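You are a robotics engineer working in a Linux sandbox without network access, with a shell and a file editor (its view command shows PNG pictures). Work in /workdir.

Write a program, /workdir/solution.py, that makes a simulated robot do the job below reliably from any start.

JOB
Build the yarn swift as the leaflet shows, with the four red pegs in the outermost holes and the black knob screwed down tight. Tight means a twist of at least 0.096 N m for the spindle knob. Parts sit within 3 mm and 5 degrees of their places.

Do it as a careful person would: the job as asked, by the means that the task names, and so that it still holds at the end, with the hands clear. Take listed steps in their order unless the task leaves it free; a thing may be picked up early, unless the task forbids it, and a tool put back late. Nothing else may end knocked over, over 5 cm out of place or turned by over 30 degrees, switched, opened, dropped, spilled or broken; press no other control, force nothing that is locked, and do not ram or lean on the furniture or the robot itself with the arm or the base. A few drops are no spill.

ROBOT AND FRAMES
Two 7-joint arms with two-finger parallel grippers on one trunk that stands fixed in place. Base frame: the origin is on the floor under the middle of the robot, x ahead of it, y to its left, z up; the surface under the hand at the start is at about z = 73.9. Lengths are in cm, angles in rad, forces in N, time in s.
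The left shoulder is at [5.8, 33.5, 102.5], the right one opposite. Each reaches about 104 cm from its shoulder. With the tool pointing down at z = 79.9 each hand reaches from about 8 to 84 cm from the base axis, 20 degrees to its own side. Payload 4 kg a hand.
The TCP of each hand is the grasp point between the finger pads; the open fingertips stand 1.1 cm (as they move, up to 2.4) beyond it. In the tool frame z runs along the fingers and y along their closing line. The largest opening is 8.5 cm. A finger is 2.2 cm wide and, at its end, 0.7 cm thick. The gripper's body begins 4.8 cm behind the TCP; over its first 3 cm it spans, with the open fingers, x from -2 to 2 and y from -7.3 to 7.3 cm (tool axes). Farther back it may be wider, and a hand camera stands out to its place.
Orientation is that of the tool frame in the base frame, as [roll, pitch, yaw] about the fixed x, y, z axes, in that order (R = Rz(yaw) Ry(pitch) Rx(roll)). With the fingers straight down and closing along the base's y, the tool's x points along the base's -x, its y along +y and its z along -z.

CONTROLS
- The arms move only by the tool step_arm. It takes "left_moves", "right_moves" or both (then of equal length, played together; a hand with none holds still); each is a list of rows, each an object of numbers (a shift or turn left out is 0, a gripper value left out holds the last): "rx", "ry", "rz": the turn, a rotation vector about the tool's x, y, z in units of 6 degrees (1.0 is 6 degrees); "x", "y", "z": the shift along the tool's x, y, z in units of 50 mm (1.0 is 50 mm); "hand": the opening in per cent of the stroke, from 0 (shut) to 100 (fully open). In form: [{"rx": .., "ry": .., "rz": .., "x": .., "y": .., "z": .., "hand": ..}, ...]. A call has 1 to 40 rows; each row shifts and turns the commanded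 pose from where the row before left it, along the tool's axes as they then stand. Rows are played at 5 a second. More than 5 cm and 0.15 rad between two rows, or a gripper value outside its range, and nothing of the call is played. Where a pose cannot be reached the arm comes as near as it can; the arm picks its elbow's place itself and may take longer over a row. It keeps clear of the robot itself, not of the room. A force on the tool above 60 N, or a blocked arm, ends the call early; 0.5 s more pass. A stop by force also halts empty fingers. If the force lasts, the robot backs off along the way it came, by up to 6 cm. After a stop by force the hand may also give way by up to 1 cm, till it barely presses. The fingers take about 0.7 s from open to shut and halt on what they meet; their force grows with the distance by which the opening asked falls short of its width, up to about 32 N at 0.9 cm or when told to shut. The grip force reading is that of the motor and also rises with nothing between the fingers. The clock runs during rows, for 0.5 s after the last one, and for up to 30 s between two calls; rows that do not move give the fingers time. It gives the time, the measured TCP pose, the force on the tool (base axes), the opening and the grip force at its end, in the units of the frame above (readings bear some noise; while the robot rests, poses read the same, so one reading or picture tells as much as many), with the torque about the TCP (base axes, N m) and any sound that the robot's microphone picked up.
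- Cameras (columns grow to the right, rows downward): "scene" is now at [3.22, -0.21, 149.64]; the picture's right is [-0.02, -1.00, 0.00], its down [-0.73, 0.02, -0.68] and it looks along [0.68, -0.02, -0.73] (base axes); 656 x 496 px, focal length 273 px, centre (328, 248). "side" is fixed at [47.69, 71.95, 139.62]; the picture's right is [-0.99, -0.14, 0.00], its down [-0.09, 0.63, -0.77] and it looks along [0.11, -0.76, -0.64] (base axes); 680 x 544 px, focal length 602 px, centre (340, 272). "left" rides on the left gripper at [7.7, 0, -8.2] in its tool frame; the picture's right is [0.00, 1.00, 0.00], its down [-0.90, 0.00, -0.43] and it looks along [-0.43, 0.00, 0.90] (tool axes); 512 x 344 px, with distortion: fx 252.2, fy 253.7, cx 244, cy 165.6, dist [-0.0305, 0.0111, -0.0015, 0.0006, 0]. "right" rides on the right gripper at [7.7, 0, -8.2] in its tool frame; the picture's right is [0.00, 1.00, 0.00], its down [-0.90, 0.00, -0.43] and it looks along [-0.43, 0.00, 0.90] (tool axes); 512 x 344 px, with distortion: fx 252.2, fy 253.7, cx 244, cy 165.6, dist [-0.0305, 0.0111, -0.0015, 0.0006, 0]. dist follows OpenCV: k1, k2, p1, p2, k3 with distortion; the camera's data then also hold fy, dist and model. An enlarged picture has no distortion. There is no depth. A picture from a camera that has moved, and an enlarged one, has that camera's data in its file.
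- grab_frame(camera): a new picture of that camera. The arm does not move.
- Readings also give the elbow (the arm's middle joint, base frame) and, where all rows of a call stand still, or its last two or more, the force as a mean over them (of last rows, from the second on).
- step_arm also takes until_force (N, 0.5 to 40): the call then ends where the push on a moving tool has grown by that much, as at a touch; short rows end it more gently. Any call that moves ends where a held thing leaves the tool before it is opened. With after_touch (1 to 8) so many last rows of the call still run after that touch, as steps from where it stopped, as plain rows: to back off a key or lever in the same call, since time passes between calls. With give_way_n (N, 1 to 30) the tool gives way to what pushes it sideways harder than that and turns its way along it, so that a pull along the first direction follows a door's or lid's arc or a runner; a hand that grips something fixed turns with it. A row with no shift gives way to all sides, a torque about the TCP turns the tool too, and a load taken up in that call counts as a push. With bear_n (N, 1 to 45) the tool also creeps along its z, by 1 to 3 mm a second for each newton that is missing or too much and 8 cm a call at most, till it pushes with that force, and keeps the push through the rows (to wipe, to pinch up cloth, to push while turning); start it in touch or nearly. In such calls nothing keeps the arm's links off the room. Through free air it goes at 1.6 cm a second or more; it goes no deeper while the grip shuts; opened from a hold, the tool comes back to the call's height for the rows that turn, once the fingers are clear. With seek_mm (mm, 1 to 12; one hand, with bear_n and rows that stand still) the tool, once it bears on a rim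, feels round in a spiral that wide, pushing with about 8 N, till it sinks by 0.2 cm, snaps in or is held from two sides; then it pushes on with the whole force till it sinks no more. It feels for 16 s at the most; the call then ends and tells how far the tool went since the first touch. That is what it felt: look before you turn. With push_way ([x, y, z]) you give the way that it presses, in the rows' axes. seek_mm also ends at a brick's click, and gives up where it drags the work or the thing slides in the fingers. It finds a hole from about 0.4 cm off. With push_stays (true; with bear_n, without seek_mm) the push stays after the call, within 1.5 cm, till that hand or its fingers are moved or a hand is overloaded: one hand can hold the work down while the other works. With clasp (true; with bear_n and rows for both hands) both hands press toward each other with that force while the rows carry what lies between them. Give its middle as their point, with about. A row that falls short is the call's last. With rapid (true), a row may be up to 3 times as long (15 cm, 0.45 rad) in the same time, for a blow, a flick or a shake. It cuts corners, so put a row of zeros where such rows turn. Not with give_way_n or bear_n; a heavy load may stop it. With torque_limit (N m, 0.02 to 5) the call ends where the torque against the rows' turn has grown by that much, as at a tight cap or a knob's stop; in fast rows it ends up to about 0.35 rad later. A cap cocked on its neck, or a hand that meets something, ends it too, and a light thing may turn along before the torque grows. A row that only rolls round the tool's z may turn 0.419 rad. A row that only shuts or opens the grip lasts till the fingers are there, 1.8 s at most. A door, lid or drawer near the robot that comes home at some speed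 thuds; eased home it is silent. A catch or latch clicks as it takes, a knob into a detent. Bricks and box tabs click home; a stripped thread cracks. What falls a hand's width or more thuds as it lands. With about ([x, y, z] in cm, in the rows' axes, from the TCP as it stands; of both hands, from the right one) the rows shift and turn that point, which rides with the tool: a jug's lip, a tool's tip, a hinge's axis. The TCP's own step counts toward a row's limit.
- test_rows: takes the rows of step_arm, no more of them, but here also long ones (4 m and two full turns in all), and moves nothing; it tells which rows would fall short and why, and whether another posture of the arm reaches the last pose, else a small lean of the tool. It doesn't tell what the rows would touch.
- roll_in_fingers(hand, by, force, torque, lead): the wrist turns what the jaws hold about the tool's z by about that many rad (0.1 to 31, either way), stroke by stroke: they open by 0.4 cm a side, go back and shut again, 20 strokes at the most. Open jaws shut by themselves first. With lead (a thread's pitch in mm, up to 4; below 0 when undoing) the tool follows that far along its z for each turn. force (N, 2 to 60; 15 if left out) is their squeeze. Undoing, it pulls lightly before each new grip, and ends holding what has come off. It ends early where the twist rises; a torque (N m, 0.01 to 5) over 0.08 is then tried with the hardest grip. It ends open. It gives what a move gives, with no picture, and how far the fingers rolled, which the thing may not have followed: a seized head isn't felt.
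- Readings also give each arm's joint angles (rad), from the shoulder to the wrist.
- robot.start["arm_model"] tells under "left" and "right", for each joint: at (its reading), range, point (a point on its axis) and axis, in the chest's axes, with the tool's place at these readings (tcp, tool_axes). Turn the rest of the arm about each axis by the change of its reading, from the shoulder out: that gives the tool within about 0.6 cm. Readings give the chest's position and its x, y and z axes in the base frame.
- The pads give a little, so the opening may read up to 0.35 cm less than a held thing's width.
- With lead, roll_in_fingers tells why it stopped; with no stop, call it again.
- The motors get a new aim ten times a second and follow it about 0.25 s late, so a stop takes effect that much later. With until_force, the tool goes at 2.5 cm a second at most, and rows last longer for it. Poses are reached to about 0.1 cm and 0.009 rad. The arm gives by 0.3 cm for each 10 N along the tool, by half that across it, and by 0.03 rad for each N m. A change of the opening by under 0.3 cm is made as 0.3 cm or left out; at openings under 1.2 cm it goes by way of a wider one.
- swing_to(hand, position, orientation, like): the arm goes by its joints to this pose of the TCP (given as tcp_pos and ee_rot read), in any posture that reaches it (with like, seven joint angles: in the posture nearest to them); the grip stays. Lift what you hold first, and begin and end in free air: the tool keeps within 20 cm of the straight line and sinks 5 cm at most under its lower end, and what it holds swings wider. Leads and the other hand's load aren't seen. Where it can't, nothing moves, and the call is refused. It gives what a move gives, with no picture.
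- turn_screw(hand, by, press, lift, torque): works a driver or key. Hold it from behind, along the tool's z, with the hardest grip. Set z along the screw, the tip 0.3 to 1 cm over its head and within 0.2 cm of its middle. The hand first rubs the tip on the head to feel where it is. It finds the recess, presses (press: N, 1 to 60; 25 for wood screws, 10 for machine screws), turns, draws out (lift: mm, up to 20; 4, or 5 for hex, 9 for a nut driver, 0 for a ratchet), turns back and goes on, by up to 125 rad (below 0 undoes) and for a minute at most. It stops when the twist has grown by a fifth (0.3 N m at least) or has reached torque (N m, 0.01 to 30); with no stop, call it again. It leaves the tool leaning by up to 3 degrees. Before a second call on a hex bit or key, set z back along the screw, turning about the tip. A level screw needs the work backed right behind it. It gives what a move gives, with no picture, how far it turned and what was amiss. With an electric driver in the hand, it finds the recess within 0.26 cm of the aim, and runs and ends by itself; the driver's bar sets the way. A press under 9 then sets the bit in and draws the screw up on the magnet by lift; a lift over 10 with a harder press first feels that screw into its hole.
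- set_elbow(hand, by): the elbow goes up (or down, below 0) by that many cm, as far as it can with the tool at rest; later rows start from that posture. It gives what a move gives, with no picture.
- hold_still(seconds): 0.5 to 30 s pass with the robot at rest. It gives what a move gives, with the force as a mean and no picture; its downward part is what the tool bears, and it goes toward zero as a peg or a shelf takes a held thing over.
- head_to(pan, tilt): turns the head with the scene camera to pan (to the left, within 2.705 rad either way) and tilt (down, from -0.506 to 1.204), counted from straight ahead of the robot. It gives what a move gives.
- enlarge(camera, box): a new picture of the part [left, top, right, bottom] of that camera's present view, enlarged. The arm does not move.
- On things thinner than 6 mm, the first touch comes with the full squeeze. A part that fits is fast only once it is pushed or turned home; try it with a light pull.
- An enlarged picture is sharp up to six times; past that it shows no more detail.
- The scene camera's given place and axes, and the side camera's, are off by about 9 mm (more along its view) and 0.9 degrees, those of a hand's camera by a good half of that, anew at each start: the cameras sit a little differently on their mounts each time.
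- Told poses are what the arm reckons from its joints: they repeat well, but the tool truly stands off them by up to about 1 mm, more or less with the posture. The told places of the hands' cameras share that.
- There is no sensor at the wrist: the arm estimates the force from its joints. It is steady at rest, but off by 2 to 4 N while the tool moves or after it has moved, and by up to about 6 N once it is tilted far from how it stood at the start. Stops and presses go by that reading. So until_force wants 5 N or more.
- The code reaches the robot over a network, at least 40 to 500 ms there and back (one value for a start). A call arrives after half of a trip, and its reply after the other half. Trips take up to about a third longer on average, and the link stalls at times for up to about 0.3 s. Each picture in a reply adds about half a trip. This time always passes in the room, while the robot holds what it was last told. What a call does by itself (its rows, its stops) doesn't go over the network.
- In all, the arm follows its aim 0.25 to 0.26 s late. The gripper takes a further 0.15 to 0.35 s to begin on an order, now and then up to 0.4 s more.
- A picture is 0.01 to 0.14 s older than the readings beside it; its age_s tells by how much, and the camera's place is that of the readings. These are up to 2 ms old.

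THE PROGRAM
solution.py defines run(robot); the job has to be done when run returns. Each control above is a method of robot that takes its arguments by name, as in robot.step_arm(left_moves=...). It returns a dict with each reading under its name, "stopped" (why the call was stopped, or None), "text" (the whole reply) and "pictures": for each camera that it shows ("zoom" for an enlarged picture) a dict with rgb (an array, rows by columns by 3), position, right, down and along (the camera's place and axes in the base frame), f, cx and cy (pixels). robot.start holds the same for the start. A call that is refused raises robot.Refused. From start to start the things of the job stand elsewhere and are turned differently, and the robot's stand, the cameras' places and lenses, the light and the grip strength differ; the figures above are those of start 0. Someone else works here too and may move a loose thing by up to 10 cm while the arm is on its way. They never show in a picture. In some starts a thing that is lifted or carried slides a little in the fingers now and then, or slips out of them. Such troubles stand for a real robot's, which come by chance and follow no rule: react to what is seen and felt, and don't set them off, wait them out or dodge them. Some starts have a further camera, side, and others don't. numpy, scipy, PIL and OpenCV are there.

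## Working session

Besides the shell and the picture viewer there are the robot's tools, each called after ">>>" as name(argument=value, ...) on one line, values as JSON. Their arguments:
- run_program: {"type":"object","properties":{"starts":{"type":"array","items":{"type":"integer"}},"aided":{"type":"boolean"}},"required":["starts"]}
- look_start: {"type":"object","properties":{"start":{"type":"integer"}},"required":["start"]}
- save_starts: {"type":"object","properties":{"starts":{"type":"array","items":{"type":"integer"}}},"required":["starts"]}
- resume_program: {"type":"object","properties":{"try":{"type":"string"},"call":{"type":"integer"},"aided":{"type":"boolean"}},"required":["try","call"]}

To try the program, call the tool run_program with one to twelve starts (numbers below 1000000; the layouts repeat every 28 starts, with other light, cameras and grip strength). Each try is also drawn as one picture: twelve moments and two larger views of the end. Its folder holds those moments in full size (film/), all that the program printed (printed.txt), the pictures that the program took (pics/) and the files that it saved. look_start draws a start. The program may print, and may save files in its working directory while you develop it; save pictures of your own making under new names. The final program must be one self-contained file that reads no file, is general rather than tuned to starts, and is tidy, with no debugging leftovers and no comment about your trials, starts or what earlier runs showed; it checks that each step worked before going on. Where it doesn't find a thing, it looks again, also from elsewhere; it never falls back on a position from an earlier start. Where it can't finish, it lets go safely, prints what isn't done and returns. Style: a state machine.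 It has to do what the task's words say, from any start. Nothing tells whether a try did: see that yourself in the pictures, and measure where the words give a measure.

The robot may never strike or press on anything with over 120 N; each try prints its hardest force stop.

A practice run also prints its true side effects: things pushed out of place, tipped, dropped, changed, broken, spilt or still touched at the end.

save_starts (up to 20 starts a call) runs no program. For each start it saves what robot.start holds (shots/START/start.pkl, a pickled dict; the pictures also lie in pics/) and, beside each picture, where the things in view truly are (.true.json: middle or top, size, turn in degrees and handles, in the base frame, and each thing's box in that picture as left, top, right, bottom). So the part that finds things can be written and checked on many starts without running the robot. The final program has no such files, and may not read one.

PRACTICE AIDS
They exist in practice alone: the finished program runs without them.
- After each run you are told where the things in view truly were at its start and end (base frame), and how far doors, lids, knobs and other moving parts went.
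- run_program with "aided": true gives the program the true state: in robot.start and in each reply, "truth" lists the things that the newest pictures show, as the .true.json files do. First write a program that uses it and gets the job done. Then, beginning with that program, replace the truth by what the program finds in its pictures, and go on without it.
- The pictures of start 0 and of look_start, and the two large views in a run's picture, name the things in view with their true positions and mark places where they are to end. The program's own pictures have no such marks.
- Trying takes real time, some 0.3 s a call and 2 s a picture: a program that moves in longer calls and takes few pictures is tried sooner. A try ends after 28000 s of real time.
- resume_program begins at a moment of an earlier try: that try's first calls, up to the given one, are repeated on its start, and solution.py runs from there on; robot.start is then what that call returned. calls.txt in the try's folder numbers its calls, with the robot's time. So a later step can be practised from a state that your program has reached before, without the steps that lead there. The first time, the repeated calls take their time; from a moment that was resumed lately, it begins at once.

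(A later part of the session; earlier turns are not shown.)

>>> run_program(starts=[1,8,11,30,0,7,9,12,33,38,46,15], aided=true)

```text
start 1: the program ran to its end; ended at 1251 s after 842 calls; force stops 0; side effects: none; picture: runs/026_start1/film.png
truly, at the start (base frame, cm): swift foot middle [67.3, -11.6, 78.8], turned -98.0 degrees; bearing collar middle [64.5, -33.8, 76.0], turned -43.0 degrees; pale swift arm middle [53.0, 9.9, 76.1], turned 81.0 degrees; dark swift arm middle [52.9, -28.6, 76.1], turned -98.0 degrees; red swift peg middle [69.8, 23.1, 79.8], turned -98.0 degrees; red swift peg middle [75.6, 22.3, 79.8], turned -98.0 degrees; red swift peg middle [69.1, 17.3, 79.8], turned -98.0 degrees; red swift peg middle [74.8, 16.6, 79.8], turned -98.0 degrees; spindle knob middle [59.8, -44.3, 76.7], turned -79.0 degrees; green project tray middle [61.4, -10.8, 75.7], turned -98.0 degrees
truly, at the end (base frame, cm): swift foot middle [62.5, 3.0, 78.8], turned -99.0 degrees; bearing collar middle [62.4, 3.0, 78.3], turned -5.0 degrees; pale swift arm middle [62.5, 3.0, 80.0], turned -169.0 degrees; dark swift arm middle [62.4, 3.1, 79.9], turned -79.0 degrees; red swift peg middle [58.8, 22.0, 83.9], turned -97.0 degrees; red swift peg middle [43.5, -0.6, 83.9], turned -158.0 degrees; red swift peg middle [66.1, -15.9, 83.9], turned -98.0 degrees; red swift peg middle [81.3, 6.8, 83.9], turned -138.0 degrees; spindle knob middle [62.5, 3.0, 82.4], turned -128.0 degrees
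fetch: the knob is not in the hand
The yarn swift is built.

start 8: the program ran to its end; ended at 956 s after 751 calls; force stops 0; side effects: none; picture: runs/026_start8/film.png
truly, at the start (base frame, cm): swift foot middle [61.1, -3.0, 78.4], turned -90.0 degrees; bearing collar middle [64.6, -30.4, 75.7], turned 114.0 degrees; pale swift arm middle [43.6, 15.1, 75.8], turned -90.0 degrees; dark swift arm middle [49.2, -21.0, 75.8], turned -90.0 degrees; red swift peg middle [59.0, 30.3, 79.4], turned -90.0 degrees; red swift peg middle [64.5, 30.3, 79.4], turned -90.0 degrees; red swift peg middle [58.9, 24.8, 79.4], turned -90.0 degrees; red swift peg middle [64.5, 24.7, 79.4], turned -90.0 degrees; spindle knob middle [60.3, -35.8, 76.4], turned 81.0 degrees; green project tray middle [55.1, -3.0, 75.4], turned -90.0 degrees
truly, at the end (base frame, cm): swift foot middle [61.0, -3.0, 78.4], turned -105.0 degrees; bearing collar middle [61.1, -3.1, 78.0], turned 101.0 degrees; pale swift arm middle [61.1, -3.0, 79.5], turned -61.0 degrees; dark swift arm middle [61.1, -3.0, 79.5], turned -151.0 degrees; red swift peg middle [77.3, 6.1, 83.3], turned -90.0 degrees; red swift peg middle [51.9, 13.1, 83.3], turned -91.0 degrees; red swift peg middle [45.0, -12.1, 83.3], turned -161.0 degrees; red swift peg middle [70.2, -19.2, 83.3], turned -91.0 degrees; spindle knob middle [61.0, -3.0, 81.9], turned -46.0 degrees
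The yarn swift is built.

start 11: the program ran to its end; ended at 1165 s after 768 calls; force stops 0; side effects: none; picture: runs/026_start11/film.png
truly, at the start (base frame, cm): swift foot middle [63.3, -0.1, 77.3], turned -87.0 degrees; bearing collar middle [63.9, -23.8, 74.6], turned -167.0 degrees; pale swift arm middle [44.5, 17.1, 74.7], turned -87.0 degrees; dark swift arm middle [52.6, -19.0, 74.7], turned -87.0 degrees; red swift peg middle [59.0, 33.5, 78.2], turned -87.0 degrees; red swift peg middle [64.6, 33.8, 78.2], turned -87.0 degrees; red swift peg middle [59.4, 27.9, 78.2], turned -87.0 degrees; red swift peg middle [65.0, 28.2, 78.2], turned -87.0 degrees; spindle knob middle [69.3, -38.4, 75.2], turned -3.0 degrees; green project tray middle [57.3, -0.4, 74.2], turned -87.0 degrees
truly, at the end (base frame, cm): swift foot middle [63.2, 0.0, 77.3], turned -87.0 degrees; bearing collar middle [63.2, 0.0, 76.8], turned -167.0 degrees; pale swift arm middle [63.3, 0.0, 78.4], turned -45.0 degrees; dark swift arm middle [63.3, 0.0, 78.4], turned -135.0 degrees; red swift peg middle [76.6, 13.1, 82.2], turned -88.0 degrees; red swift peg middle [50.1, 13.4, 82.3], turned -87.0 degrees; red swift peg middle [49.9, -13.2, 82.2], turned -157.0 degrees; red swift peg middle [76.4, -13.3, 82.2], turned -87.0 degrees; spindle knob middle [63.2, 0.0, 80.8], turned 55.0 degrees
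The yarn swift is built.

start 30: the program ran to its end; ended at 2198 s after 2005 calls; force stops 0; side effects: wj peg2 on the floor; picture: runs/026_start30/film.png
truly, at the start (base frame, cm): swift foot middle [65.1, -15.0, 78.9], turned -95.0 degrees; bearing collar middle [63.6, -41.2, 76.1], turned -52.0 degrees; pale swift arm middle [48.2, 0.0, 76.2], turned -95.0 degrees; dark swift arm middle [51.4, -32.8, 76.2], turned -95.0 degrees; red swift peg middle [66.3, 20.1, 79.9], turned -95.0 degrees; red swift peg middle [72.2, 19.6, 79.9], turned -95.0 degrees; red swift peg middle [65.8, 14.3, 79.9], turned -95.0 degrees; red swift peg middle [71.6, 13.8, 79.9], turned -95.0 degrees; spindle knob middle [59.1, -50.0, 76.8], turned 87.0 degrees; green project tray middle [59.2, -14.4, 75.8], turned -95.0 degrees
truly, at the end (base frame, cm): swift foot middle [67.1, 6.0, 79.6], turned -121.0 degrees; bearing collar middle [67.0, 6.0, 79.2], turned 6.0 degrees; pale swift arm middle [67.0, 5.8, 80.8], turned -36.0 degrees; dark swift arm middle [67.1, 5.8, 80.8], turned 52.0 degrees; red swift peg middle [54.2, 18.7, 76.2], turned -177.0 degrees; red swift peg middle [-85.7, 268.1, 1.6], turned -112.0 degrees; red swift peg middle [15.4, 17.2, 5.4], turned -59.0 degrees; red swift peg middle [134.2, 288.4, 63.1], turned 118.0 degrees; spindle knob middle [67.0, 5.5, 83.3], turned -80.0 degrees
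verify: the dark is not seen clearly
fetch: no hand can take the peg 4 where it is to go
verify: the dark is not seen clearly
verify: the dark is not seen clearly
survey: the pale is not seen clearly
fetch: the peg 2 is not where it was
survey: the pale is not seen clearly
survey: the pale is not seen clearly
survey: the pale is not seen clearly
survey: the pale is not seen clearly
survey: the pale is not seen clearly
survey: the pale is not seen clearly
survey: the pale is not seen clearly
survey: the pale is not seen clearly
survey: the pale is not seen clearly
survey: the pale is not seen clearly
Not done: seating the peg 2, seating the peg 3, seating the peg 4

start 0: the program ran to its end; ended at 1031 s after 788 calls; force stops 0; side effects: none; picture: runs/026_start0/film.png
truly, at the start (base frame, cm): swift foot middle [67.4, -1.4, 78.0], turned -96.0 degrees; bearing collar middle [60.8, -29.8, 75.3], turned -61.0 degrees; pale swift arm middle [50.0, 12.5, 75.4], turned 82.0 degrees; dark swift arm middle [53.6, -18.7, 75.4], turned -96.0 degrees; red swift peg middle [68.8, 33.0, 79.0], turned -96.0 degrees; red swift peg middle [74.5, 32.5, 79.0], turned -96.0 degrees; red swift peg middle [68.2, 27.3, 79.0], turned -96.0 degrees; red swift peg middle [73.9, 26.8, 79.0], turned -96.0 degrees; spindle knob middle [58.3, -34.7, 75.9], turned -104.0 degrees; green project tray middle [61.4, -0.8, 74.9], turned -96.0 degrees
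truly, at the end (base frame, cm): swift foot middle [61.4, 9.8, 78.0], turned -113.0 degrees; bearing collar middle [61.4, 9.8, 77.6], turned -80.0 degrees; pale swift arm middle [61.4, 9.7, 79.2], turned 106.0 degrees; dark swift arm middle [61.4, 9.7, 79.1], turned -164.0 degrees; red swift peg middle [43.0, 4.6, 83.1], turned -157.0 degrees; red swift peg middle [66.5, -8.7, 83.1], turned -96.0 degrees; red swift peg middle [79.8, 14.9, 83.1], turned -136.0 degrees; red swift peg middle [56.2, 28.1, 83.1], turned -96.0 degrees; spindle knob middle [61.4, 9.8, 81.6], turned 172.0 degrees
The yarn swift is built.

start 7: the program ran to its end; ended at 1179 s after 788 calls; force stops 0; side effects: none; picture: runs/026_start7/film.png
truly, at the start (base frame, cm): swift foot middle [64.8, -2.2, 78.5], turned -100.0 degrees; bearing collar middle [60.0, -25.8, 75.8], turned 140.0 degrees; pale swift arm middle [49.3, 16.0, 75.9], turned -100.0 degrees; dark swift arm middle [50.0, -18.3, 75.9], turned -100.0 degrees; red swift peg middle [68.3, 31.6, 79.4], turned -100.0 degrees; red swift peg middle [73.9, 30.6, 79.4], turned -100.0 degrees; red swift peg middle [67.3, 26.0, 79.4], turned -100.0 degrees; red swift peg middle [72.9, 25.0, 79.4], turned -100.0 degrees; spindle knob middle [55.5, -43.8, 75.9], turned 49.0 degrees; green project tray middle [58.8, -1.2, 75.4], turned -100.0 degrees
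truly, at the end (base frame, cm): swift foot middle [64.6, -2.2, 78.5], turned -108.0 degrees; bearing collar middle [64.6, -2.2, 78.0], turned 95.0 degrees; pale swift arm middle [64.6, -2.2, 79.6], turned -95.0 degrees; dark swift arm middle [64.6, -2.3, 79.6], turned 176.0 degrees; red swift peg middle [83.3, -3.6, 83.4], turned -132.0 degrees; red swift peg middle [63.1, -21.0, 83.5], turned -129.0 degrees; red swift peg middle [45.8, -0.9, 83.4], turned 161.0 degrees; red swift peg middle [66.1, 16.5, 83.5], turned 125.0 degrees; spindle knob middle [64.6, -2.2, 82.0], turned -40.0 degrees
line_up: the peg is not in the hand
The yarn swift is built.

start 9: the program ran to its end; ended at 1155 s after 888 calls; force stops 0; side effects: none; picture: runs/026_start9/film.png
truly, at the start (base frame, cm): swift foot middle [74.4, 14.7, 77.2], turned -86.0 degrees; bearing collar middle [73.7, -16.5, 74.4], turned 155.0 degrees; pale swift arm middle [55.2, 32.4, 74.5], turned -86.0 degrees; dark swift arm middle [63.6, -4.7, 74.5], turned -86.0 degrees; red swift peg middle [70.1, 49.2, 78.2], turned -86.0 degrees; red swift peg middle [75.9, 49.5, 78.2], turned -86.0 degrees; red swift peg middle [70.5, 43.4, 78.2], turned -86.0 degrees; red swift peg middle [76.2, 43.8, 78.2], turned -86.0 degrees; spindle knob middle [71.8, -10.6, 75.1], turned 107.0 degrees
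truly, at the end (base frame, cm): swift foot middle [66.6, 24.8, 77.2], turned -98.0 degrees; bearing collar middle [66.7, 24.8, 76.7], turned 148.0 degrees; pale swift arm middle [66.7, 24.8, 78.4], turned -56.0 degrees; dark swift arm middle [66.7, 24.8, 78.3], turned 34.0 degrees; red swift peg middle [50.8, 14.1, 82.3], turned -88.0 degrees; red swift peg middle [77.4, 8.7, 82.3], turned -87.0 degrees; red swift peg middle [82.7, 35.5, 82.3], turned -87.0 degrees; red swift peg middle [56.0, 40.8, 82.3], turned -86.0 degrees; spindle knob middle [66.6, 24.8, 80.8], turned 4.0 degrees
The yarn swift is built.

start 12: the program ran to its end; ended at 1361 s after 806 calls; force stops 0; side effects: none; picture: runs/026_start12/film.png
truly, at the start (base frame, cm): swift foot middle [76.6, 15.4, 78.6], turned -82.0 degrees; bearing collar middle [76.8, -16.6, 75.9], turned -14.0 degrees; pale swift arm middle [56.1, 31.3, 76.0], turned -82.0 degrees; dark swift arm middle [67.5, -4.8, 76.0], turned -82.0 degrees; red swift peg middle [69.4, 49.3, 79.6], turned -82.0 degrees; red swift peg middle [75.1, 50.1, 79.6], turned -82.0 degrees; red swift peg middle [70.3, 43.6, 79.6], turned -82.0 degrees; red swift peg middle [76.0, 44.4, 79.6], turned -82.0 degrees; spindle knob middle [73.2, -10.5, 76.5], turned 112.0 degrees; green project tray middle [70.6, 14.5, 75.5], turned -82.0 degrees
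truly, at the end (base frame, cm): swift foot middle [68.0, 24.8, 78.6], turned -92.0 degrees; bearing collar middle [67.9, 24.9, 78.2], turned -14.0 degrees; pale swift arm middle [68.0, 24.8, 79.8], turned -58.0 degrees; dark swift arm middle [68.0, 24.8, 79.8], turned 32.0 degrees; red swift peg middle [84.2, 35.1, 83.7], turned -81.0 degrees; red swift peg middle [57.8, 41.0, 83.7], turned -81.0 degrees; red swift peg middle [51.8, 14.6, 83.7], turned -82.0 degrees; red swift peg middle [78.2, 8.5, 83.7], turned -141.0 degrees; spindle knob middle [68.0, 24.8, 82.3], turned 19.0 degrees
The yarn swift is built.

start 33: the program ran to its end; ended at 1062 s after 816 calls; force stops 0; side effects: none; picture: runs/026_start33/film.png
truly, at the start (base frame, cm): swift foot middle [64.7, -5.7, 78.3], turned -96.0 degrees; bearing collar middle [55.9, -27.9, 75.4], turned 155.0 degrees; pale swift arm middle [48.6, 15.4, 75.5], turned -96.0 degrees; dark swift arm middle [50.5, -23.4, 75.5], turned -96.0 degrees; red swift peg middle [66.5, 29.7, 79.3], turned -96.0 degrees; red swift peg middle [72.4, 29.1, 79.3], turned -96.0 degrees; red swift peg middle [65.8, 23.9, 79.3], turned -96.0 degrees; red swift peg middle [71.7, 23.2, 79.3], turned -96.0 degrees; spindle knob middle [57.6, -42.3, 76.1], turned 30.0 degrees; green project tray middle [58.7, -5.0, 75.1], turned -96.0 degrees
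truly, at the end (base frame, cm): swift foot middle [58.6, 7.1, 78.3], turned -57.0 degrees; bearing collar middle [58.5, 7.1, 77.8], turned -151.0 degrees; pale swift arm middle [58.5, 7.1, 79.5], turned -73.0 degrees; dark swift arm middle [58.5, 7.1, 79.4], turned -162.0 degrees; red swift peg middle [77.2, 13.0, 83.5], turned -96.0 degrees; red swift peg middle [64.4, -11.7, 83.5], turned -97.0 degrees; red swift peg middle [39.8, 1.1, 83.5], turned -156.0 degrees; red swift peg middle [52.7, 25.8, 83.5], turned -96.0 degrees; spindle knob middle [58.6, 7.1, 82.0], turned -55.0 degrees
line_up: the dark is not in the hand
The yarn swift is built.

start 38: the program ran to its end; ended at 1189 s after 823 calls; force stops 0; side effects: none; picture: runs/026_start38/film.png
truly, at the start (base frame, cm): swift foot middle [70.5, -3.6, 78.0], turned -94.0 degrees; bearing collar middle [66.3, -39.3, 75.3], turned -164.0 degrees; pale swift arm middle [54.3, 15.9, 75.4], turned -94.0 degrees; dark swift arm middle [57.4, -20.8, 75.4], turned -94.0 degrees; red swift peg middle [70.8, 30.0, 78.9], turned -94.0 degrees; red swift peg middle [76.4, 29.6, 78.9], turned -94.0 degrees; red swift peg middle [70.4, 24.4, 78.9], turned -94.0 degrees; red swift peg middle [75.9, 24.0, 78.9], turned -94.0 degrees; spindle knob middle [72.4, -34.9, 75.9], turned 28.0 degrees; green project tray middle [64.5, -3.1, 75.0], turned -94.0 degrees
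truly, at the end (base frame, cm): swift foot middle [64.1, 8.9, 78.0], turned -87.0 degrees; bearing collar middle [64.1, 8.8, 77.5], turned -141.0 degrees; pale swift arm middle [64.1, 8.8, 79.1], turned -67.0 degrees; dark swift arm middle [64.1, 8.8, 79.1], turned -158.0 degrees; red swift peg middle [46.9, 1.7, 82.9], turned -156.0 degrees; red swift peg middle [71.4, -8.3, 82.9], turned -94.0 degrees; red swift peg middle [81.3, 16.0, 82.9], turned -97.0 degrees; red swift peg middle [56.9, 25.9, 82.9], turned -90.0 degrees; spindle knob middle [64.1, 8.9, 81.5], turned 82.0 degrees
fetch: the collar is not in the hand
line_up: the collar is not in the hand
The yarn swift is built.

start 46: the program ran to its end; ended at 975 s after 729 calls; force stops 0; side effects: none; picture: runs/026_start46/film.png
truly, at the start (base frame, cm): swift foot middle [70.7, 16.8, 77.3], turned -78.0 degrees; bearing collar middle [77.2, -4.8, 74.6], turned -54.0 degrees; pale swift arm middle [49.1, 31.2, 74.7], turned -78.0 degrees; dark swift arm middle [63.0, -4.0, 74.7], turned -78.0 degrees; red swift peg middle [61.2, 50.0, 78.3], turned -78.0 degrees; red swift peg middle [66.8, 51.2, 78.3], turned -78.0 degrees; red swift peg middle [62.4, 44.4, 78.3], turned -78.0 degrees; red swift peg middle [68.0, 45.6, 78.3], turned -78.0 degrees; spindle knob middle [80.7, -11.5, 75.2], turned -160.0 degrees; green project tray middle [64.8, 15.5, 74.2], turned -78.0 degrees
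truly, at the end (base frame, cm): swift foot middle [70.5, 16.7, 77.3], turned -87.0 degrees; bearing collar middle [70.5, 16.7, 76.9], turned -65.0 degrees; pale swift arm middle [70.5, 16.8, 78.5], turned -41.0 degrees; dark swift arm middle [70.5, 16.8, 78.5], turned 49.0 degrees; red swift peg middle [83.1, 31.2, 82.4], turned -82.0 degrees; red swift peg middle [84.9, 4.2, 82.4], turned -76.0 degrees; red swift peg middle [57.9, 2.4, 82.4], turned -128.0 degrees; red swift peg middle [56.2, 29.4, 82.4], turned -78.0 degrees; spindle knob middle [70.5, 16.7, 80.9], turned -134.0 degrees
The yarn swift is built.

start 15: the program ran to its end; ended at 1000 s after 750 calls; force stops 0; side effects: none; picture: runs/026_start15/film.png
truly, at the start (base frame, cm): swift foot middle [70.6, 18.6, 78.0], turned -77.0 degrees; bearing collar middle [80.9, -9.3, 75.3], turned -178.0 degrees; pale swift arm middle [49.1, 32.7, 75.4], turned -77.0 degrees; dark swift arm middle [63.1, -2.1, 75.4], turned -77.0 degrees; red swift peg middle [60.9, 51.4, 79.0], turned -77.0 degrees; red swift peg middle [66.5, 52.7, 79.0], turned -77.0 degrees; red swift peg middle [62.2, 45.8, 79.0], turned -77.0 degrees; red swift peg middle [67.7, 47.1, 79.0], turned -77.0 degrees; spindle knob middle [72.5, -17.4, 76.0], turned 130.0 degrees
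truly, at the end (base frame, cm): swift foot middle [70.8, 18.7, 78.0], turned -87.0 degrees; bearing collar middle [70.8, 18.7, 77.6], turned -128.0 degrees; pale swift arm middle [70.8, 18.7, 79.2], turned -41.0 degrees; dark swift arm middle [70.8, 18.7, 79.1], turned 48.0 degrees; red swift peg middle [58.3, 4.5, 83.0], turned -128.0 degrees; red swift peg middle [56.6, 31.2, 83.1], turned -78.0 degrees; red swift peg middle [83.4, 32.9, 83.0], turned -88.0 degrees; red swift peg middle [85.0, 6.1, 83.1], turned -138.0 degrees; spindle knob middle [70.8, 18.7, 81.6], turned -19.0 degrees
The yarn swift is built.
```

```bash
cd /workdir && ls runs | tail -13 && wc -l runs/026_start30/trace.txt && grep -v "^   " runs/026_start30/trace.txt | sed -n 1,140p | cut -c1-150
```

```text
025_start8
026_start0
026_start1
026_start11
026_start12
026_start15
026_start30
026_start33
026_start38
026_start46
026_start7
026_start8
026_start9
990 runs/026_start30/trace.txt
[0] t=0 CALIBRATE foot left
[55] t=81.6 SURVEY foot left
[65] t=81.6 CHOOSE foot left
[65] t=81.6 FETCH foot left spot [59.37  0.59 75.32] axis [0. 0. 1.]
[73] t=104.6 SET_DOWN foot right spot [59.37  0.59 75.32] axis [0. 0. 1.]
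[82] t=118.3 SURVEY foot right spot [59.37  0.59 75.32] axis [0. 0. 1.]
[95] t=125.5 CHOOSE foot right spot [59.37  0.59 75.32] axis [0. 0. 1.]
[96] t=125.5 FETCH collar right
[103] t=142.6 LINE_UP collar right
[121] t=164.8 INSERT collar right
[142] t=178.9 SEAT collar right
[144] t=184.3 VERIFY collar right
[150] t=187.5 SURVEY collar right
[165] t=200.9 CHOOSE collar right
[166] t=200.9 FETCH pale right
[173] t=216.1 LINE_UP pale right
[191] t=237.2 INSERT pale right
[212] t=251.3 SEAT pale right
[214] t=256.4 VERIFY pale right
[221] t=261.3 SURVEY pale right
[236] t=274.3 CHOOSE pale right
[237] t=274.3 FETCH dark right
[245] t=291.0 LINE_UP dark right
[262] t=314.8 INSERT dark right
[283] t=328.8 SEAT dark right
[285] t=333.9 VERIFY dark right
[291] t=337.1 SURVEY dark right
[305] t=353.5 CHOOSE dark right
[306] t=353.5 FETCH knob right
[313] t=368.8 LINE_UP knob right
[331] t=391.9 INSERT knob right
[355] t=408.0 SEAT knob right
[357] t=412.1 VERIFY knob right
[363] t=415.3 SURVEY knob right
[376] t=428.3 CHOOSE knob right
[376] t=428.3 TIGHTEN knob right
[392] t=638.0 SURVEY knob left
[405] t=650.7 CHOOSE knob left
[406] t=650.7 FETCH peg 1 left
[414] t=670.1 LINE_UP peg 1 right
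[433] t=695.0 INSERT peg 1 right
[454] t=709.7 SEAT peg 1 right
[473] t=724.5 VERIFY peg 1 right
[478] t=726.3 SURVEY peg 1 right
[491] t=739.1 CHOOSE peg 1 right
[492] t=739.1 FETCH peg 2 right
[505] t=762.2 LINE_UP peg 2 left
[524] t=785.2 INSERT peg 2 left
[584] t=826.8 SEAT peg 2 left
[675] t=892.2 VERIFY peg 2 left
verify: the dark is not seen clearly
[679] t=894.1 RECOVER peg 2 left
[683] t=903.3 SURVEY peg 2 left
[695] t=908.6 CHOOSE peg 2 left
[696] t=908.6 FETCH peg 1 left
[704] t=931.8 LINE_UP peg 1 right
[729] t=961.5 INSERT peg 1 right
[798] t=1009.3 LINE_UP peg 1 right
[822] t=1027.8 INSERT peg 1 right
[843] t=1042.2 SEAT peg 1 right
[862] t=1057.2 VERIFY peg 1 right
[867] t=1059.1 SURVEY peg 1 right
[881] t=1072.0 CHOOSE peg 1 right
[882] t=1072.0 FETCH peg 2 right
[893] t=1093.0 LINE_UP peg 2 left
[922] t=1124.8 INSERT peg 2 left
[943] t=1139.4 SEAT peg 2 left
[968] t=1158.4 VERIFY peg 2 left
[973] t=1160.3 SURVEY peg 2 left
[986] t=1172.8 CHOOSE peg 2 left
[990] t=1172.8 FETCH peg 4 left spot [69.27 -6.36 75.42] axis [0. 0. 1.]
[1003] t=1194.8 SET_DOWN peg 4 right spot [69.27 -6.36 75.42] axis [0. 0. 1.]
[1016] t=1216.7 SURVEY peg 4 right spot [69.27 -6.36 75.42] axis [0. 0. 1.]
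[1030] t=1241.2 CHOOSE peg 4 right spot [69.27 -6.36 75.42] axis [0. 0. 1.]
[1030] t=1241.2 PUSH peg 4 right
[1068] t=1271.3 SURVEY peg 4 left
[1078] t=1277.4 CHOOSE peg 4 left
[1081] t=1277.4 FETCH peg 4 left spot [60.12 -8.43 76.21] axis [-0.77 -0.64  0.  ]
fetch: no hand can take the peg 4 where it is to go
[1087] t=1289.4 RECOVER peg 4 right spot [60.12 -8.43 76.21] axis [-0.77 -0.64  0.  ]
[1088] t=1292.3 SURVEY peg 4 right spot [60.12 -8.43 76.21] axis [-0.77 -0.64  0.  ]
[1098] t=1299.6 CHOOSE peg 4 right spot [60.12 -8.43 76.21] axis [-0.77 -0.64  0.  ]
[1098] t=1299.6 PUSH peg 4 right
[1107] t=1322.8 SURVEY peg 4 right
[1118] t=1329.5 CHOOSE peg 4 right
[1119] t=1329.5 FETCH peg 2 right
[1136] t=1355.7 LINE_UP peg 2 right
[1158] t=1379.2 INSERT peg 2 right
[1179] t=1394.0 SEAT peg 2 right
[1204] t=1413.3 VERIFY peg 2 right
[1209] t=1415.2 SURVEY peg 2 right
[1223] t=1429.2 CHOOSE peg 2 right
[1224] t=1429.2 FETCH peg 2 right
[1242] t=1456.5 LINE_UP peg 2 right
[1262] t=1477.8 INSERT peg 2 right
[1283] t=1492.3 SEAT peg 2 right
[1308] t=1511.7 VERIFY peg 2 right
[1313] t=1513.5 SURVEY peg 2 right
[1327] t=1527.5 CHOOSE peg 2 right
[1328] t=1527.5 FETCH peg 2 right
[1341] t=1550.9 LINE_UP peg 2 right
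[1358] t=1570.1 INSERT peg 2 right
[1379] t=1585.0 SEAT peg 2 right
[1395] t=1598.3 VERIFY peg 2 right
[1400] t=1600.1 SURVEY peg 2 right
[1414] t=1614.0 CHOOSE peg 2 right
[1415] t=1614.0 FETCH peg 2 right
[1432] t=1639.9 LINE_UP peg 2 right
[1464] t=1669.4 INSERT peg 2 right
[1485] t=1684.2 SEAT peg 2 right
[1510] t=1703.7 VERIFY peg 2 right
[1516] t=1707.1 SURVEY peg 2 right
[1530] t=1721.0 CHOOSE peg 2 right
[1531] t=1721.0 FETCH peg 2 right
[1548] t=1747.1 LINE_UP peg 2 right
[1565] t=1766.3 INSERT peg 2 right
[1586] t=1781.1 SEAT peg 2 right
[1602] t=1794.5 VERIFY peg 2 right
[1607] t=1796.3 SURVEY peg 2 right
[1621] t=1810.3 CHOOSE peg 2 right
[1622] t=1810.3 FETCH peg 2 right
[1639] t=1836.0 LINE_UP peg 2 right
[1662] t=1859.2 INSERT peg 2 right
[1683] t=1873.7 SEAT peg 2 right
[1702] t=1889.0 VERIFY peg 2 right
verify: the dark is not seen clearly
[1706] t=1891.1 RECOVER peg 2 right
[1710] t=1900.0 SURVEY peg 2 right
[1722] t=1906.7 CHOOSE peg 2 right
[1723] t=1906.7 FETCH peg 1 right
[1730] t=1924.5 LINE_UP peg 1 right
[1749] t=1953.6 INSERT peg 1 right
[1806] t=1993.5 SEAT peg 1 right
[1828] t=2010.8 VERIFY peg 1 right
[1834] t=2013.9 SURVEY peg 1 right
[1847] t=2029.8 CHOOSE peg 1 right
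[1848] t=2029.8 FETCH peg 2 right
[1855] t=2045.5 LINE_UP peg 2 right
[1877] t=2076.5 INSERT peg 2 right
[1895] t=2089.0 SEAT peg 2 right
```

View /workdir/runs/026_start30/film.png

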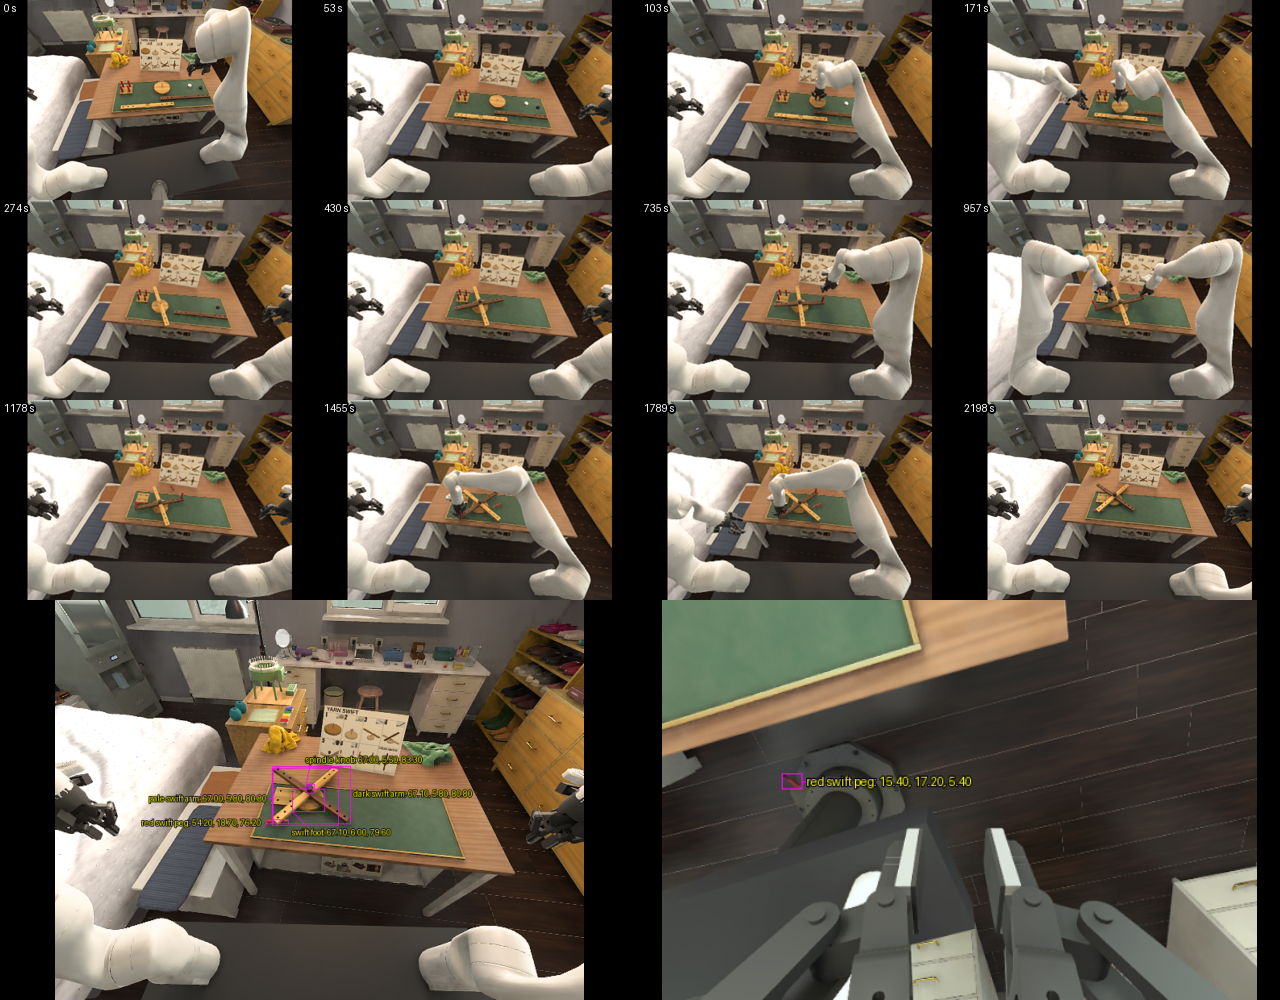

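```bash
cd /workdir && awk '/^\[406\]/,/^\[704\]/' runs/026_start30/trace.txt | cut -c1-190
```

```text
[406] t=650.7 FETCH peg 1 left
   grasp right [65.92 14.21 80.15] h-8 l-15
   [412] #162 sight r peg q0.92 moved [-0.16  0.02  0.18] err [ 0.04 -0.03 -0.04] tilt 0.0/0
[414] t=670.1 LINE_UP peg 1 right
   placing [ 61.85 -18.75  84.66] h15 l-15
   [424] #163 __init__ l dark q0.95 moved [-0.01  0.14  0.02] err [ 0.02 -0.03 -0.  ] tilt 0.3/0 dyaw 0.3
   watcher 38 cm, -20 deg
   [427] #164 measure r peg q0.88 moved [-0.    0.01  0.04] err [-0.04 -0.   -0.04] tilt 0.4/0
   [427] #165 measure r dark q0.96 moved [ 0.05 -0.05 -0.09] err [ 0.07 -0.08 -0.09] tilt 0.2/0 dyaw 0.2
   [430] #167 way [-0.03  0.01 -1.2 ] tcpz 86.92 pressed 0.00 tip [-0.3  0.2] q[0.94 0.95]
   [433] #169 way [ 0.02 -0.   -0.36] tcpz 86.07 pressed 0.00 tip [ 0.1 -0. ] q[0.96 0.98]
[433] t=695.0 INSERT peg 1 right
   [436] #171 way [ 0.04 -0.01 -0.24] tcpz 85.96 pressed 0.01 tip [ 0.1 -0. ] q[0.96 0.9 ]
   [439] #173 way [ 0.04 -0.01 -0.15] tcpz 85.85 pressed 0.01 tip [ 0.1 -0.1] q[0.96 0.96]
   [442] #175 way [ 0.03 -0.01 -0.05] tcpz 85.76 pressed 0.01 tip [ 0.1 -0.1] q[0.95 0.96]
   [445] #177 way [ 0.02 -0.01  0.06] tcpz 85.66 pressed 0.01 tip [ 0.1 -0.1] q[0.99 0.97]
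   [448] #179 way [0.01 0.   0.16] tcpz 85.54 pressed 0.01 tip [ 0.1 -0.1] q[0.95 0.97]
   [451] #181 way [0.   0.03 0.26] tcpz 85.43 pressed 0.01 tip [ 0.1 -0.1] q[0.97 0.96]
   [454] #183 way [-0.01  0.    0.37] tcpz 85.34 pressed 0.01 tip [ 0.1 -0.1] q[0.97 0.98]
[454] t=709.7 SEAT peg 1 right
   [457] #185 way [-0.    0.    0.55] tcpz 85.16 pressed 0.01 tip [ 0.2 -0.1] q[0.98 0.92]
   [460] #187 way [-0.    0.02  0.77] tcpz 84.93 pressed 0.01 tip [ 0.1 -0.1] q[0.99 0.96]
   [463] #189 way [0.   0.04 0.96] tcpz 84.75 pressed 0.01 tip [ 0.1 -0.1] q[0.98 0.91]
   [466] #191 way [-0.02 -0.01  1.16] tcpz 84.54 pressed 0.01 tip [ 0.1 -0.1] q[0.99 0.91]
   [469] #193 way [-0.01  0.    1.23] tcpz 84.45 pressed 0.04 tip [ 0.  -0.1] q[0.98 0.92]
   [472] #195 way [-0.    0.01  1.22] tcpz 84.35 pressed 0.14 tip [ 0.  -0.1] q[0.98 0.9 ]
[473] t=724.5 VERIFY peg 1 right
   [477] #196 __init__ l dark q0.93 moved [-0.01  0.14  0.13] err [ 0.02 -0.03  0.01] tilt 3.9/4 dyaw 0.4
   watcher 38 cm, -19 deg
   [478] #197 height_of l peg q0.86 moved [ 0.04 -0.08 -0.03] err [ 0.04 -0.1   0.14] tilt 4.5/4
   => height over seat -0.03
[478] t=726.3 SURVEY peg 1 right
   [487] #199 sighting s pale q0.99 moved [-0.03  0.13  0.01] err [-0.01 -0.05 -0.02] tilt 0.1/0 dyaw -0.1
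   [487] #200 sighting s dark q0.97 moved [0.01 0.13 0.03] err [ 0.04 -0.04 -0.09] tilt 3.5/4 dyaw -0.2
[491] t=739.1 CHOOSE peg 1 right
[492] t=739.1 FETCH peg 2 right
   grasp left [66.48 20.12 80.15] h22 l-15
   [498] #205 sight l peg q0.91 moved [-0.28 -0.01  0.18] err [-0.01  0.02 -0.04] tilt 0.0/0
   grasp left [66.2  20.12 80.33] h12 l-15
   [503] #206 sight l peg q0.89 moved [-0.04  0.03 -0.03] err [-0.04  0.06 -0.07] tilt 0.0/0
[505] t=762.2 LINE_UP peg 2 left
   placing [56.63 19.85 85.73] h15 l-15
   [515] #207 __init__ r dark q0.94 moved [0.03 0.21 0.01] err [ 0.06 -0.02 -0.12] tilt 4.2/4 dyaw 0.3
   watcher 38 cm, 0 deg
   [518] #208 measure l peg q0.99 moved [ 0.02 -0.03 -0.08] err [-0.1   0.01 -0.16] tilt 0.5/0
   [518] #209 measure l dark q0.99 moved [-0.06  0.03  0.07] err [ 0.    0.01 -0.05] tilt 4.1/4 dyaw 0.4
   [521] #211 way [ 0.04 -0.03 -1.25] tcpz 88.46 pressed -1.39 tip [0.1 0.2] q[0.94 1.  ]
   [524] #213 way [ 0.02  0.01 -0.38] tcpz 87.61 pressed -1.39 tip [-0.   0.2] q[0.95 0.86]
[524] t=785.2 INSERT peg 2 left
   [527] #215 way [ 0.02  0.02 -0.28] tcpz 87.50 pressed -1.39 tip [0.1 0.3] q[0.96 0.83]
   [530] #217 way [ 0.01  0.02 -0.18] tcpz 87.39 pressed -1.39 tip [-0.1  0.3] q[0.97 0.79]
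   [533] #219 way [ 0.02  0.01 -0.07] tcpz 87.28 pressed -1.39 tip [-0.   0.3] q[0.97 0.92]
   [536] #221 way [0.02 0.02 0.03] tcpz 87.20 pressed -1.39 tip [-0.   0.3] q[0.96 0.96]
   [539] #223 way [0.02 0.02 0.14] tcpz 87.08 pressed -1.39 tip [-0.1  0.3] q[0.96 0.95]
   [542] #225 way [0.02 0.01 0.23] tcpz 86.99 pressed -1.38 tip [-0.1  0.3] q[0.96 0.92]
   [545] #227 way [0.02 0.02 0.26] tcpz 86.87 pressed -1.31 tip [-0.1  0.3] q[0.96 0.9 ]
   [548] #229 way [ 0.01 -0.01  0.26] tcpz 86.76 pressed -1.22 tip [-0.   0.3] q[0.94 0.98]
   [551] #231 way [ 0.01 -0.05  0.24] tcpz 86.68 pressed -1.11 tip [-0.   0.3] q[0.94 0.96]
   [554] #233 way [ 0.   -0.04  0.24] tcpz 86.58 pressed -1.00 tip [-0.   0.3] q[0.94 0.96]
   [557] #235 way [ 0.   -0.06  0.24] tcpz 86.48 pressed -0.90 tip [0.1 0.3] q[0.96 0.91]
   [560] #237 way [-0.01 -0.03  0.26] tcpz 86.38 pressed -0.79 tip [-0.3  0.3] q[0.94 0.94]
   [563] #239 way [-0.01 -0.02  0.26] tcpz 86.29 pressed -0.69 tip [-0.4  0.3] q[0.93 0.92]
   [566] #241 way [-0.01 -0.04  0.25] tcpz 86.16 pressed -0.59 tip [-0.7  0.3] q[0.93 0.92]
   [569] #243 way [-0.01 -0.04  0.25] tcpz 86.08 pressed -0.48 tip [-0.4  0.3] q[0.95 0.93]
   [572] #245 way [-0.01  0.01  0.27] tcpz 85.98 pressed -0.39 tip [-0.5  0.3] q[0.95 0.93]
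   [575] #247 way [-0.01 -0.01  0.25] tcpz 85.87 pressed -0.28 tip [-0.5  0.3] q[0.95 0.9 ]
   [578] #249 way [-0.02 -0.02  0.25] tcpz 85.75 pressed -0.15 tip [-0.5  0.3] q[0.95 0.92]
   [581] #251 way [-0.03 -0.02  0.29] tcpz 85.63 pressed -0.07 tip [-0.7  0.3] q[0.97 0.95]
   [584] #253 way [-0.04 -0.02  0.31] tcpz 85.49 pressed 0.03 tip [-0.8  0.3] q[0.94 0.97]
[584] t=826.8 SEAT peg 2 left
   [587] #255 way [-0.04 -0.03  0.45] tcpz 85.30 pressed 0.07 tip [-0.7  0.3] q[0.95 1.  ]
   [590] #257 way [-0.01 -0.    0.32] tcpz 85.48 pressed 0.04 tip [-0.6  0.3] q[0.95 0.97]
   [593] #259 way [-0.02 -0.02  0.51] tcpz 85.29 pressed 0.02 tip [-0.5  0.3] q[0.95 0.9 ]
   [596] #261 way [-0.03  0.01  0.65] tcpz 85.09 pressed 0.08 tip [-0.4  0.3] q[0.96 0.82]
   [599] #263 way [ 0.   -0.02  0.49] tcpz 85.28 pressed 0.06 tip [-0.2  0.3] q[0.94 0.89]
   [602] #264 follow r dark q0.35 moved [0.01 0.01 0.01] err [-0.01  0.06 -0.06] tilt 1.4/3 dyaw 0.1
   [602] #265 follow r peg q0.69 moved [ 0.01 -0.   -0.  ] err [ 0.06 -0.03 -0.06] tilt 0.4/0
   [602] #265 way [-0.01 -0.03  0.29] tcpz 85.49 pressed 0.06 tip [-0.3  0.3] q[0.35 0.69]
   [605] #266 follow r dark q0.40 moved [0.02 0.   0.  ] err [ 0.    0.06 -0.07] tilt 1.5/3 dyaw -0.1
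   [605] #267 follow r peg q0.66 moved [0.01 0.   0.01] err [ 0.05 -0.01 -0.05] tilt 0.9/0
   [605] #267 way [ 0.05 -0.    0.08] tcpz 85.69 pressed 0.06 tip [-0.8  0.3] q[0.4  0.66]
   [608] #268 follow r dark q0.41 moved [0.01 0.01 0.01] err [-0.01  0.07 -0.06] tilt 1.7/3 dyaw 0.1
   [608] #269 follow r peg q0.61 moved [-0.  0. -0.] err [ 0.06 -0.02 -0.05] tilt 1.0/0
   [608] #269 way [-0.05 -0.01 -0.12] tcpz 85.89 pressed 0.06 tip [-0.9  0.3] q[0.41 0.61]
   [611] #270 follow r dark q0.40 moved [0.03 0.   0.  ] err [ 0.01  0.06 -0.07] tilt 1.4/3 dyaw -0.2
   [611] #271 follow r peg q0.55 moved [-0.05 -0.    0.  ] err [ 0.01 -0.01 -0.06] tilt 0.4/0
   [611] #271 way [ 0.05 -0.   -0.31] tcpz 86.08 pressed 0.06 tip [-0.9  0.3] q[0.4  0.55]
   [614] #272 follow r dark q0.42 moved [0.03 0.   0.01] err [ 0.01 -0.04 -0.16] tilt 1.8/4 dyaw -0.2
   [614] #273 follow r peg q0.59 moved [-0.04 -0.   -0.  ] err [ 0.02  0.01 -0.03] tilt 0.4/0
   [614] #273 way [ 0.05  0.02 -0.54] tcpz 86.31 pressed 0.06 tip [-0.9  0.3] q[0.42 0.59]
   [617] #274 follow r dark q0.40 moved [0.02 0.   0.  ] err [-0.   -0.04 -0.17] tilt 2.1/4 dyaw 0.1
   [617] #275 follow r peg q0.61 moved [-0.02  0.   -0.01] err [ 0.02  0.02 -0.04] tilt 0.4/0
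   [617] #275 way [-0.04  0.03 -0.73] tcpz 86.51 pressed 0.06 tip [-0.1  0.3] q[0.4  0.61]
   [620] #276 follow r dark q0.16 moved [-0.02 -0.   -0.  ] err [-0.04 -0.04 -0.17] tilt 0.6/4 dyaw 0.5
   [620] #277 follow r peg q0.70 moved [-0.02  0.    0.  ] err [-0.02  0.01 -0.02] tilt 0.3/0
   [620] #277 way [ 0.04  0.02 -0.95] tcpz 86.73 pressed 0.06 tip [0.1 0.3] q[0.16 0.7 ]
   [623] #278 follow r dark q0.16 moved [-0.01 -0.   -0.  ] err [-0.03 -0.04 -0.17] tilt 0.7/4 dyaw 0.5
   [623] #279 way [ 0.03  0.03 -1.16] tcpz 86.91 pressed 0.06 tip [-0.   0.3] q[0.16 0.84]
   [626] #280 follow r dark q0.40 moved [0.02 0.01 0.01] err [-0.   -0.04 -0.16] tilt 2.1/4 dyaw 0.0
   [626] #281 way [-0.07  0.02 -1.34] tcpz 87.13 pressed 0.06 tip [-0.1  0.3] q[0.4  0.84]
   [629] #282 follow r dark q0.39 moved [0.02 0.01 0.01] err [-0.   -0.04 -0.16] tilt 2.0/4 dyaw -0.0
   [629] #283 way [ 0.04 -0.07 -1.54] tcpz 87.32 pressed 0.06 tip [0.1 0.4] q[0.39 0.81]
   [632] #284 follow r dark q0.35 moved [0.02 0.   0.01] err [-0.   -0.04 -0.16] tilt 2.1/4 dyaw 0.0
   [632] #285 way [ 0.03  0.05 -1.72] tcpz 87.51 pressed 0.06 tip [-0.   0.4] q[0.35 0.82]
   [635] #286 follow r dark q0.36 moved [0.02 0.   0.01] err [ 0.   -0.04 -0.16] tilt 2.0/4 dyaw -0.0
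   [635] #287 way [-0.   -0.07 -1.94] tcpz 87.70 pressed 0.06 tip [-0.1  0.4] q[0.36 0.88]
   [638] #288 follow r dark q0.32 moved [0.03 0.01 0.01] err [ 0.01 -0.04 -0.16] tilt 1.7/4 dyaw -0.1
   [638] #289 way [-0.    0.05 -2.13] tcpz 87.91 pressed 0.06 tip [-0.   0.4] q[0.32 0.93]
   [641] #290 follow r dark q0.39 moved [0.02 0.01 0.01] err [ 0.   -0.03 -0.16] tilt 2.0/4 dyaw -0.0
   [641] #291 way [-0.   -0.07 -2.33] tcpz 88.09 pressed 0.06 tip [-0.1  0.3] q[0.39 1.  ]
   [644] #292 follow r dark q0.37 moved [0.02 0.   0.01] err [-0.   -0.04 -0.16] tilt 2.0/4 dyaw -0.0
   [644] #293 way [-0.    0.03 -2.53] tcpz 88.32 pressed 0.06 tip [-0.   0.3] q[0.37 1.  ]
   [647] #294 follow r dark q0.32 moved [0.02 0.01 0.01] err [ 0.   -0.03 -0.16] tilt 2.0/4 dyaw -0.0
   [647] #295 way [-0.    0.04 -2.72] tcpz 88.50 pressed 0.06 tip [-0.1  0.3] q[0.32 1.  ]
   [650] #296 follow r dark q0.35 moved [0.02 0.01 0.02] err [ 0.   -0.03 -0.16] tilt 1.9/4 dyaw -0.0
   [650] #297 way [-0.02  0.01 -2.93] tcpz 88.70 pressed 0.06 tip [-0.1  0.3] q[0.35 0.99]
   [653] #298 follow r dark q0.35 moved [0.02 0.01 0.02] err [ 0.   -0.03 -0.16] tilt 1.9/4 dyaw -0.1
   [653] #299 way [-0.03 -0.08 -3.13] tcpz 88.89 pressed 0.06 tip [-0.1  0.3] q[0.35 1.  ]
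   [656] #300 follow r dark q0.38 moved [0.02 0.01 0.01] err [ 0.   -0.04 -0.16] tilt 2.0/4 dyaw -0.0
   [656] #301 way [-0.03  0.03 -3.32] tcpz 89.11 pressed 0.06 tip [-0.1  0.3] q[0.38 0.98]
   [659] #302 follow r dark q0.40 moved [0.02 0.01 0.01] err [-0.   -0.03 -0.16] tilt 2.0/4 dyaw -0.0
   [659] #303 way [-0.03  0.01 -3.52] tcpz 89.30 pressed 0.06 tip [-0.1  0.3] q[0.4 1. ]
   [662] #304 follow r dark q0.35 moved [0.02 0.01 0.02] err [-0.   -0.03 -0.15] tilt 1.8/4 dyaw -0.1
   [662] #305 way [-0.03  0.01 -3.72] tcpz 89.48 pressed 0.06 tip [-0.1  0.3] q[0.35 0.99]
   [665] #306 follow r dark q0.36 moved [0.02 0.01 0.01] err [-0.   -0.04 -0.16] tilt 2.0/4 dyaw -0.0
   [665] #307 way [ 0.08  0.01 -3.92] tcpz 89.68 pressed 0.06 tip [-0.1  0.3] q[0.36 1.  ]
   [668] #308 follow r dark q0.34 moved [0.02 0.01 0.02] err [ 0.   -0.03 -0.15] tilt 1.8/4 dyaw -0.0
   [668] #309 way [-0.02 -0.08 -4.1 ] tcpz 89.89 pressed 0.06 tip [0.  0.3] q[0.34 1.  ]
   [671] #310 follow r dark q0.32 moved [0.02 0.01 0.02] err [ 0.   -0.03 -0.16] tilt 1.9/4 dyaw -0.0
   [671] #311 way [-0.03  0.03 -4.3 ] tcpz 90.07 pressed 0.06 tip [-0.   0.3] q[0.32 0.99]
   [674] #312 follow r dark q0.39 moved [0.02 0.01 0.02] err [ 0.   -0.04 -0.16] tilt 2.0/4 dyaw -0.0
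   [674] #313 way [-0.02  0.04 -4.5 ] tcpz 90.26 pressed 0.06 tip [0.1 0.3] q[0.39 1.  ]
   [675] step_arm t=892.2  ['heard: thud'] [56.39, 20.0, 90.29] [-0.8, 0.2, -2.3] 2.72
[675] t=892.2 VERIFY peg 2 left
   [679] #314 __init__ r dark q0.23 moved [0.36 0.28 0.33] err [0.29 0.05 0.2 ] tilt 3.7/4 dyaw -8.9
verify: the dark is not seen clearly
[679] t=894.1 RECOVER peg 2 left
[683] t=903.3 SURVEY peg 2 left
   [689] #316 sighting s pale q0.55 moved [ 0.07 -0.17  0.05] err [-0.01 -0.24  0.02] tilt 0.1/0 dyaw -1.2
   [689] #317 sighting s pale q0.98 moved [0.01 0.04 0.04] err [-0.07 -0.04  0.02] tilt 0.1/0 dyaw -0.4
   [689] #318 sighting s dark q0.92 moved [-0.05  0.08  0.21] err [-0.11 -0.14  0.09] tilt 3.1/4 dyaw 0.4
   [690] #319 confirm s peg q0.17 moved [-0.29 -0.47 -0.22] err [-20.5   -6.43   9.28] tilt 3.1/90
   [691] #320 confirm s peg q0.19 moved [-0.39  0.3  -0.06] err [ 0.83 -0.67  6.57] tilt 0.3/26
   [694] #325 identify s peg q0.60 moved [0.61 0.54 0.2 ] err [ 5.86  2.38 -6.79] tilt 87.8/26
   [694] #326 identify s peg q0.68 moved [0.65 0.57 0.29] err [ 5.9   2.41 -6.7 ] tilt 92.5/26
   [695] #332 identify s peg q0.58 moved [-0.21 -0.44 -0.07] err [-1.85 -0.06  0.99] tilt 92.5/90
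   [695] #333 identify s peg q0.66 moved [ 0.12 -0.36  0.04] err [-0.36 -0.15  0.05] tilt 95.0/90
   [695] #334 identify s peg q0.66 moved [ 0.16 -0.37  0.  ] err [-0.99 -0.06  0.61] tilt 94.4/90
   [695] #335 identify s peg q0.65 moved [ 0.18 -0.37 -0.02] err [-1.46  0.02  1.04] tilt 93.9/90
[695] t=908.6 CHOOSE peg 2 left
[696] t=908.6 FETCH peg 1 left
   grasp right [71.77 13.65 80.13] h-6 l-22
   [702] #336 sight r peg q0.91 moved [-0.26  0.01  0.09] err [ 0.03 -0.08 -0.13] tilt 0.0/0
[704] t=931.8 LINE_UP peg 1 right
```

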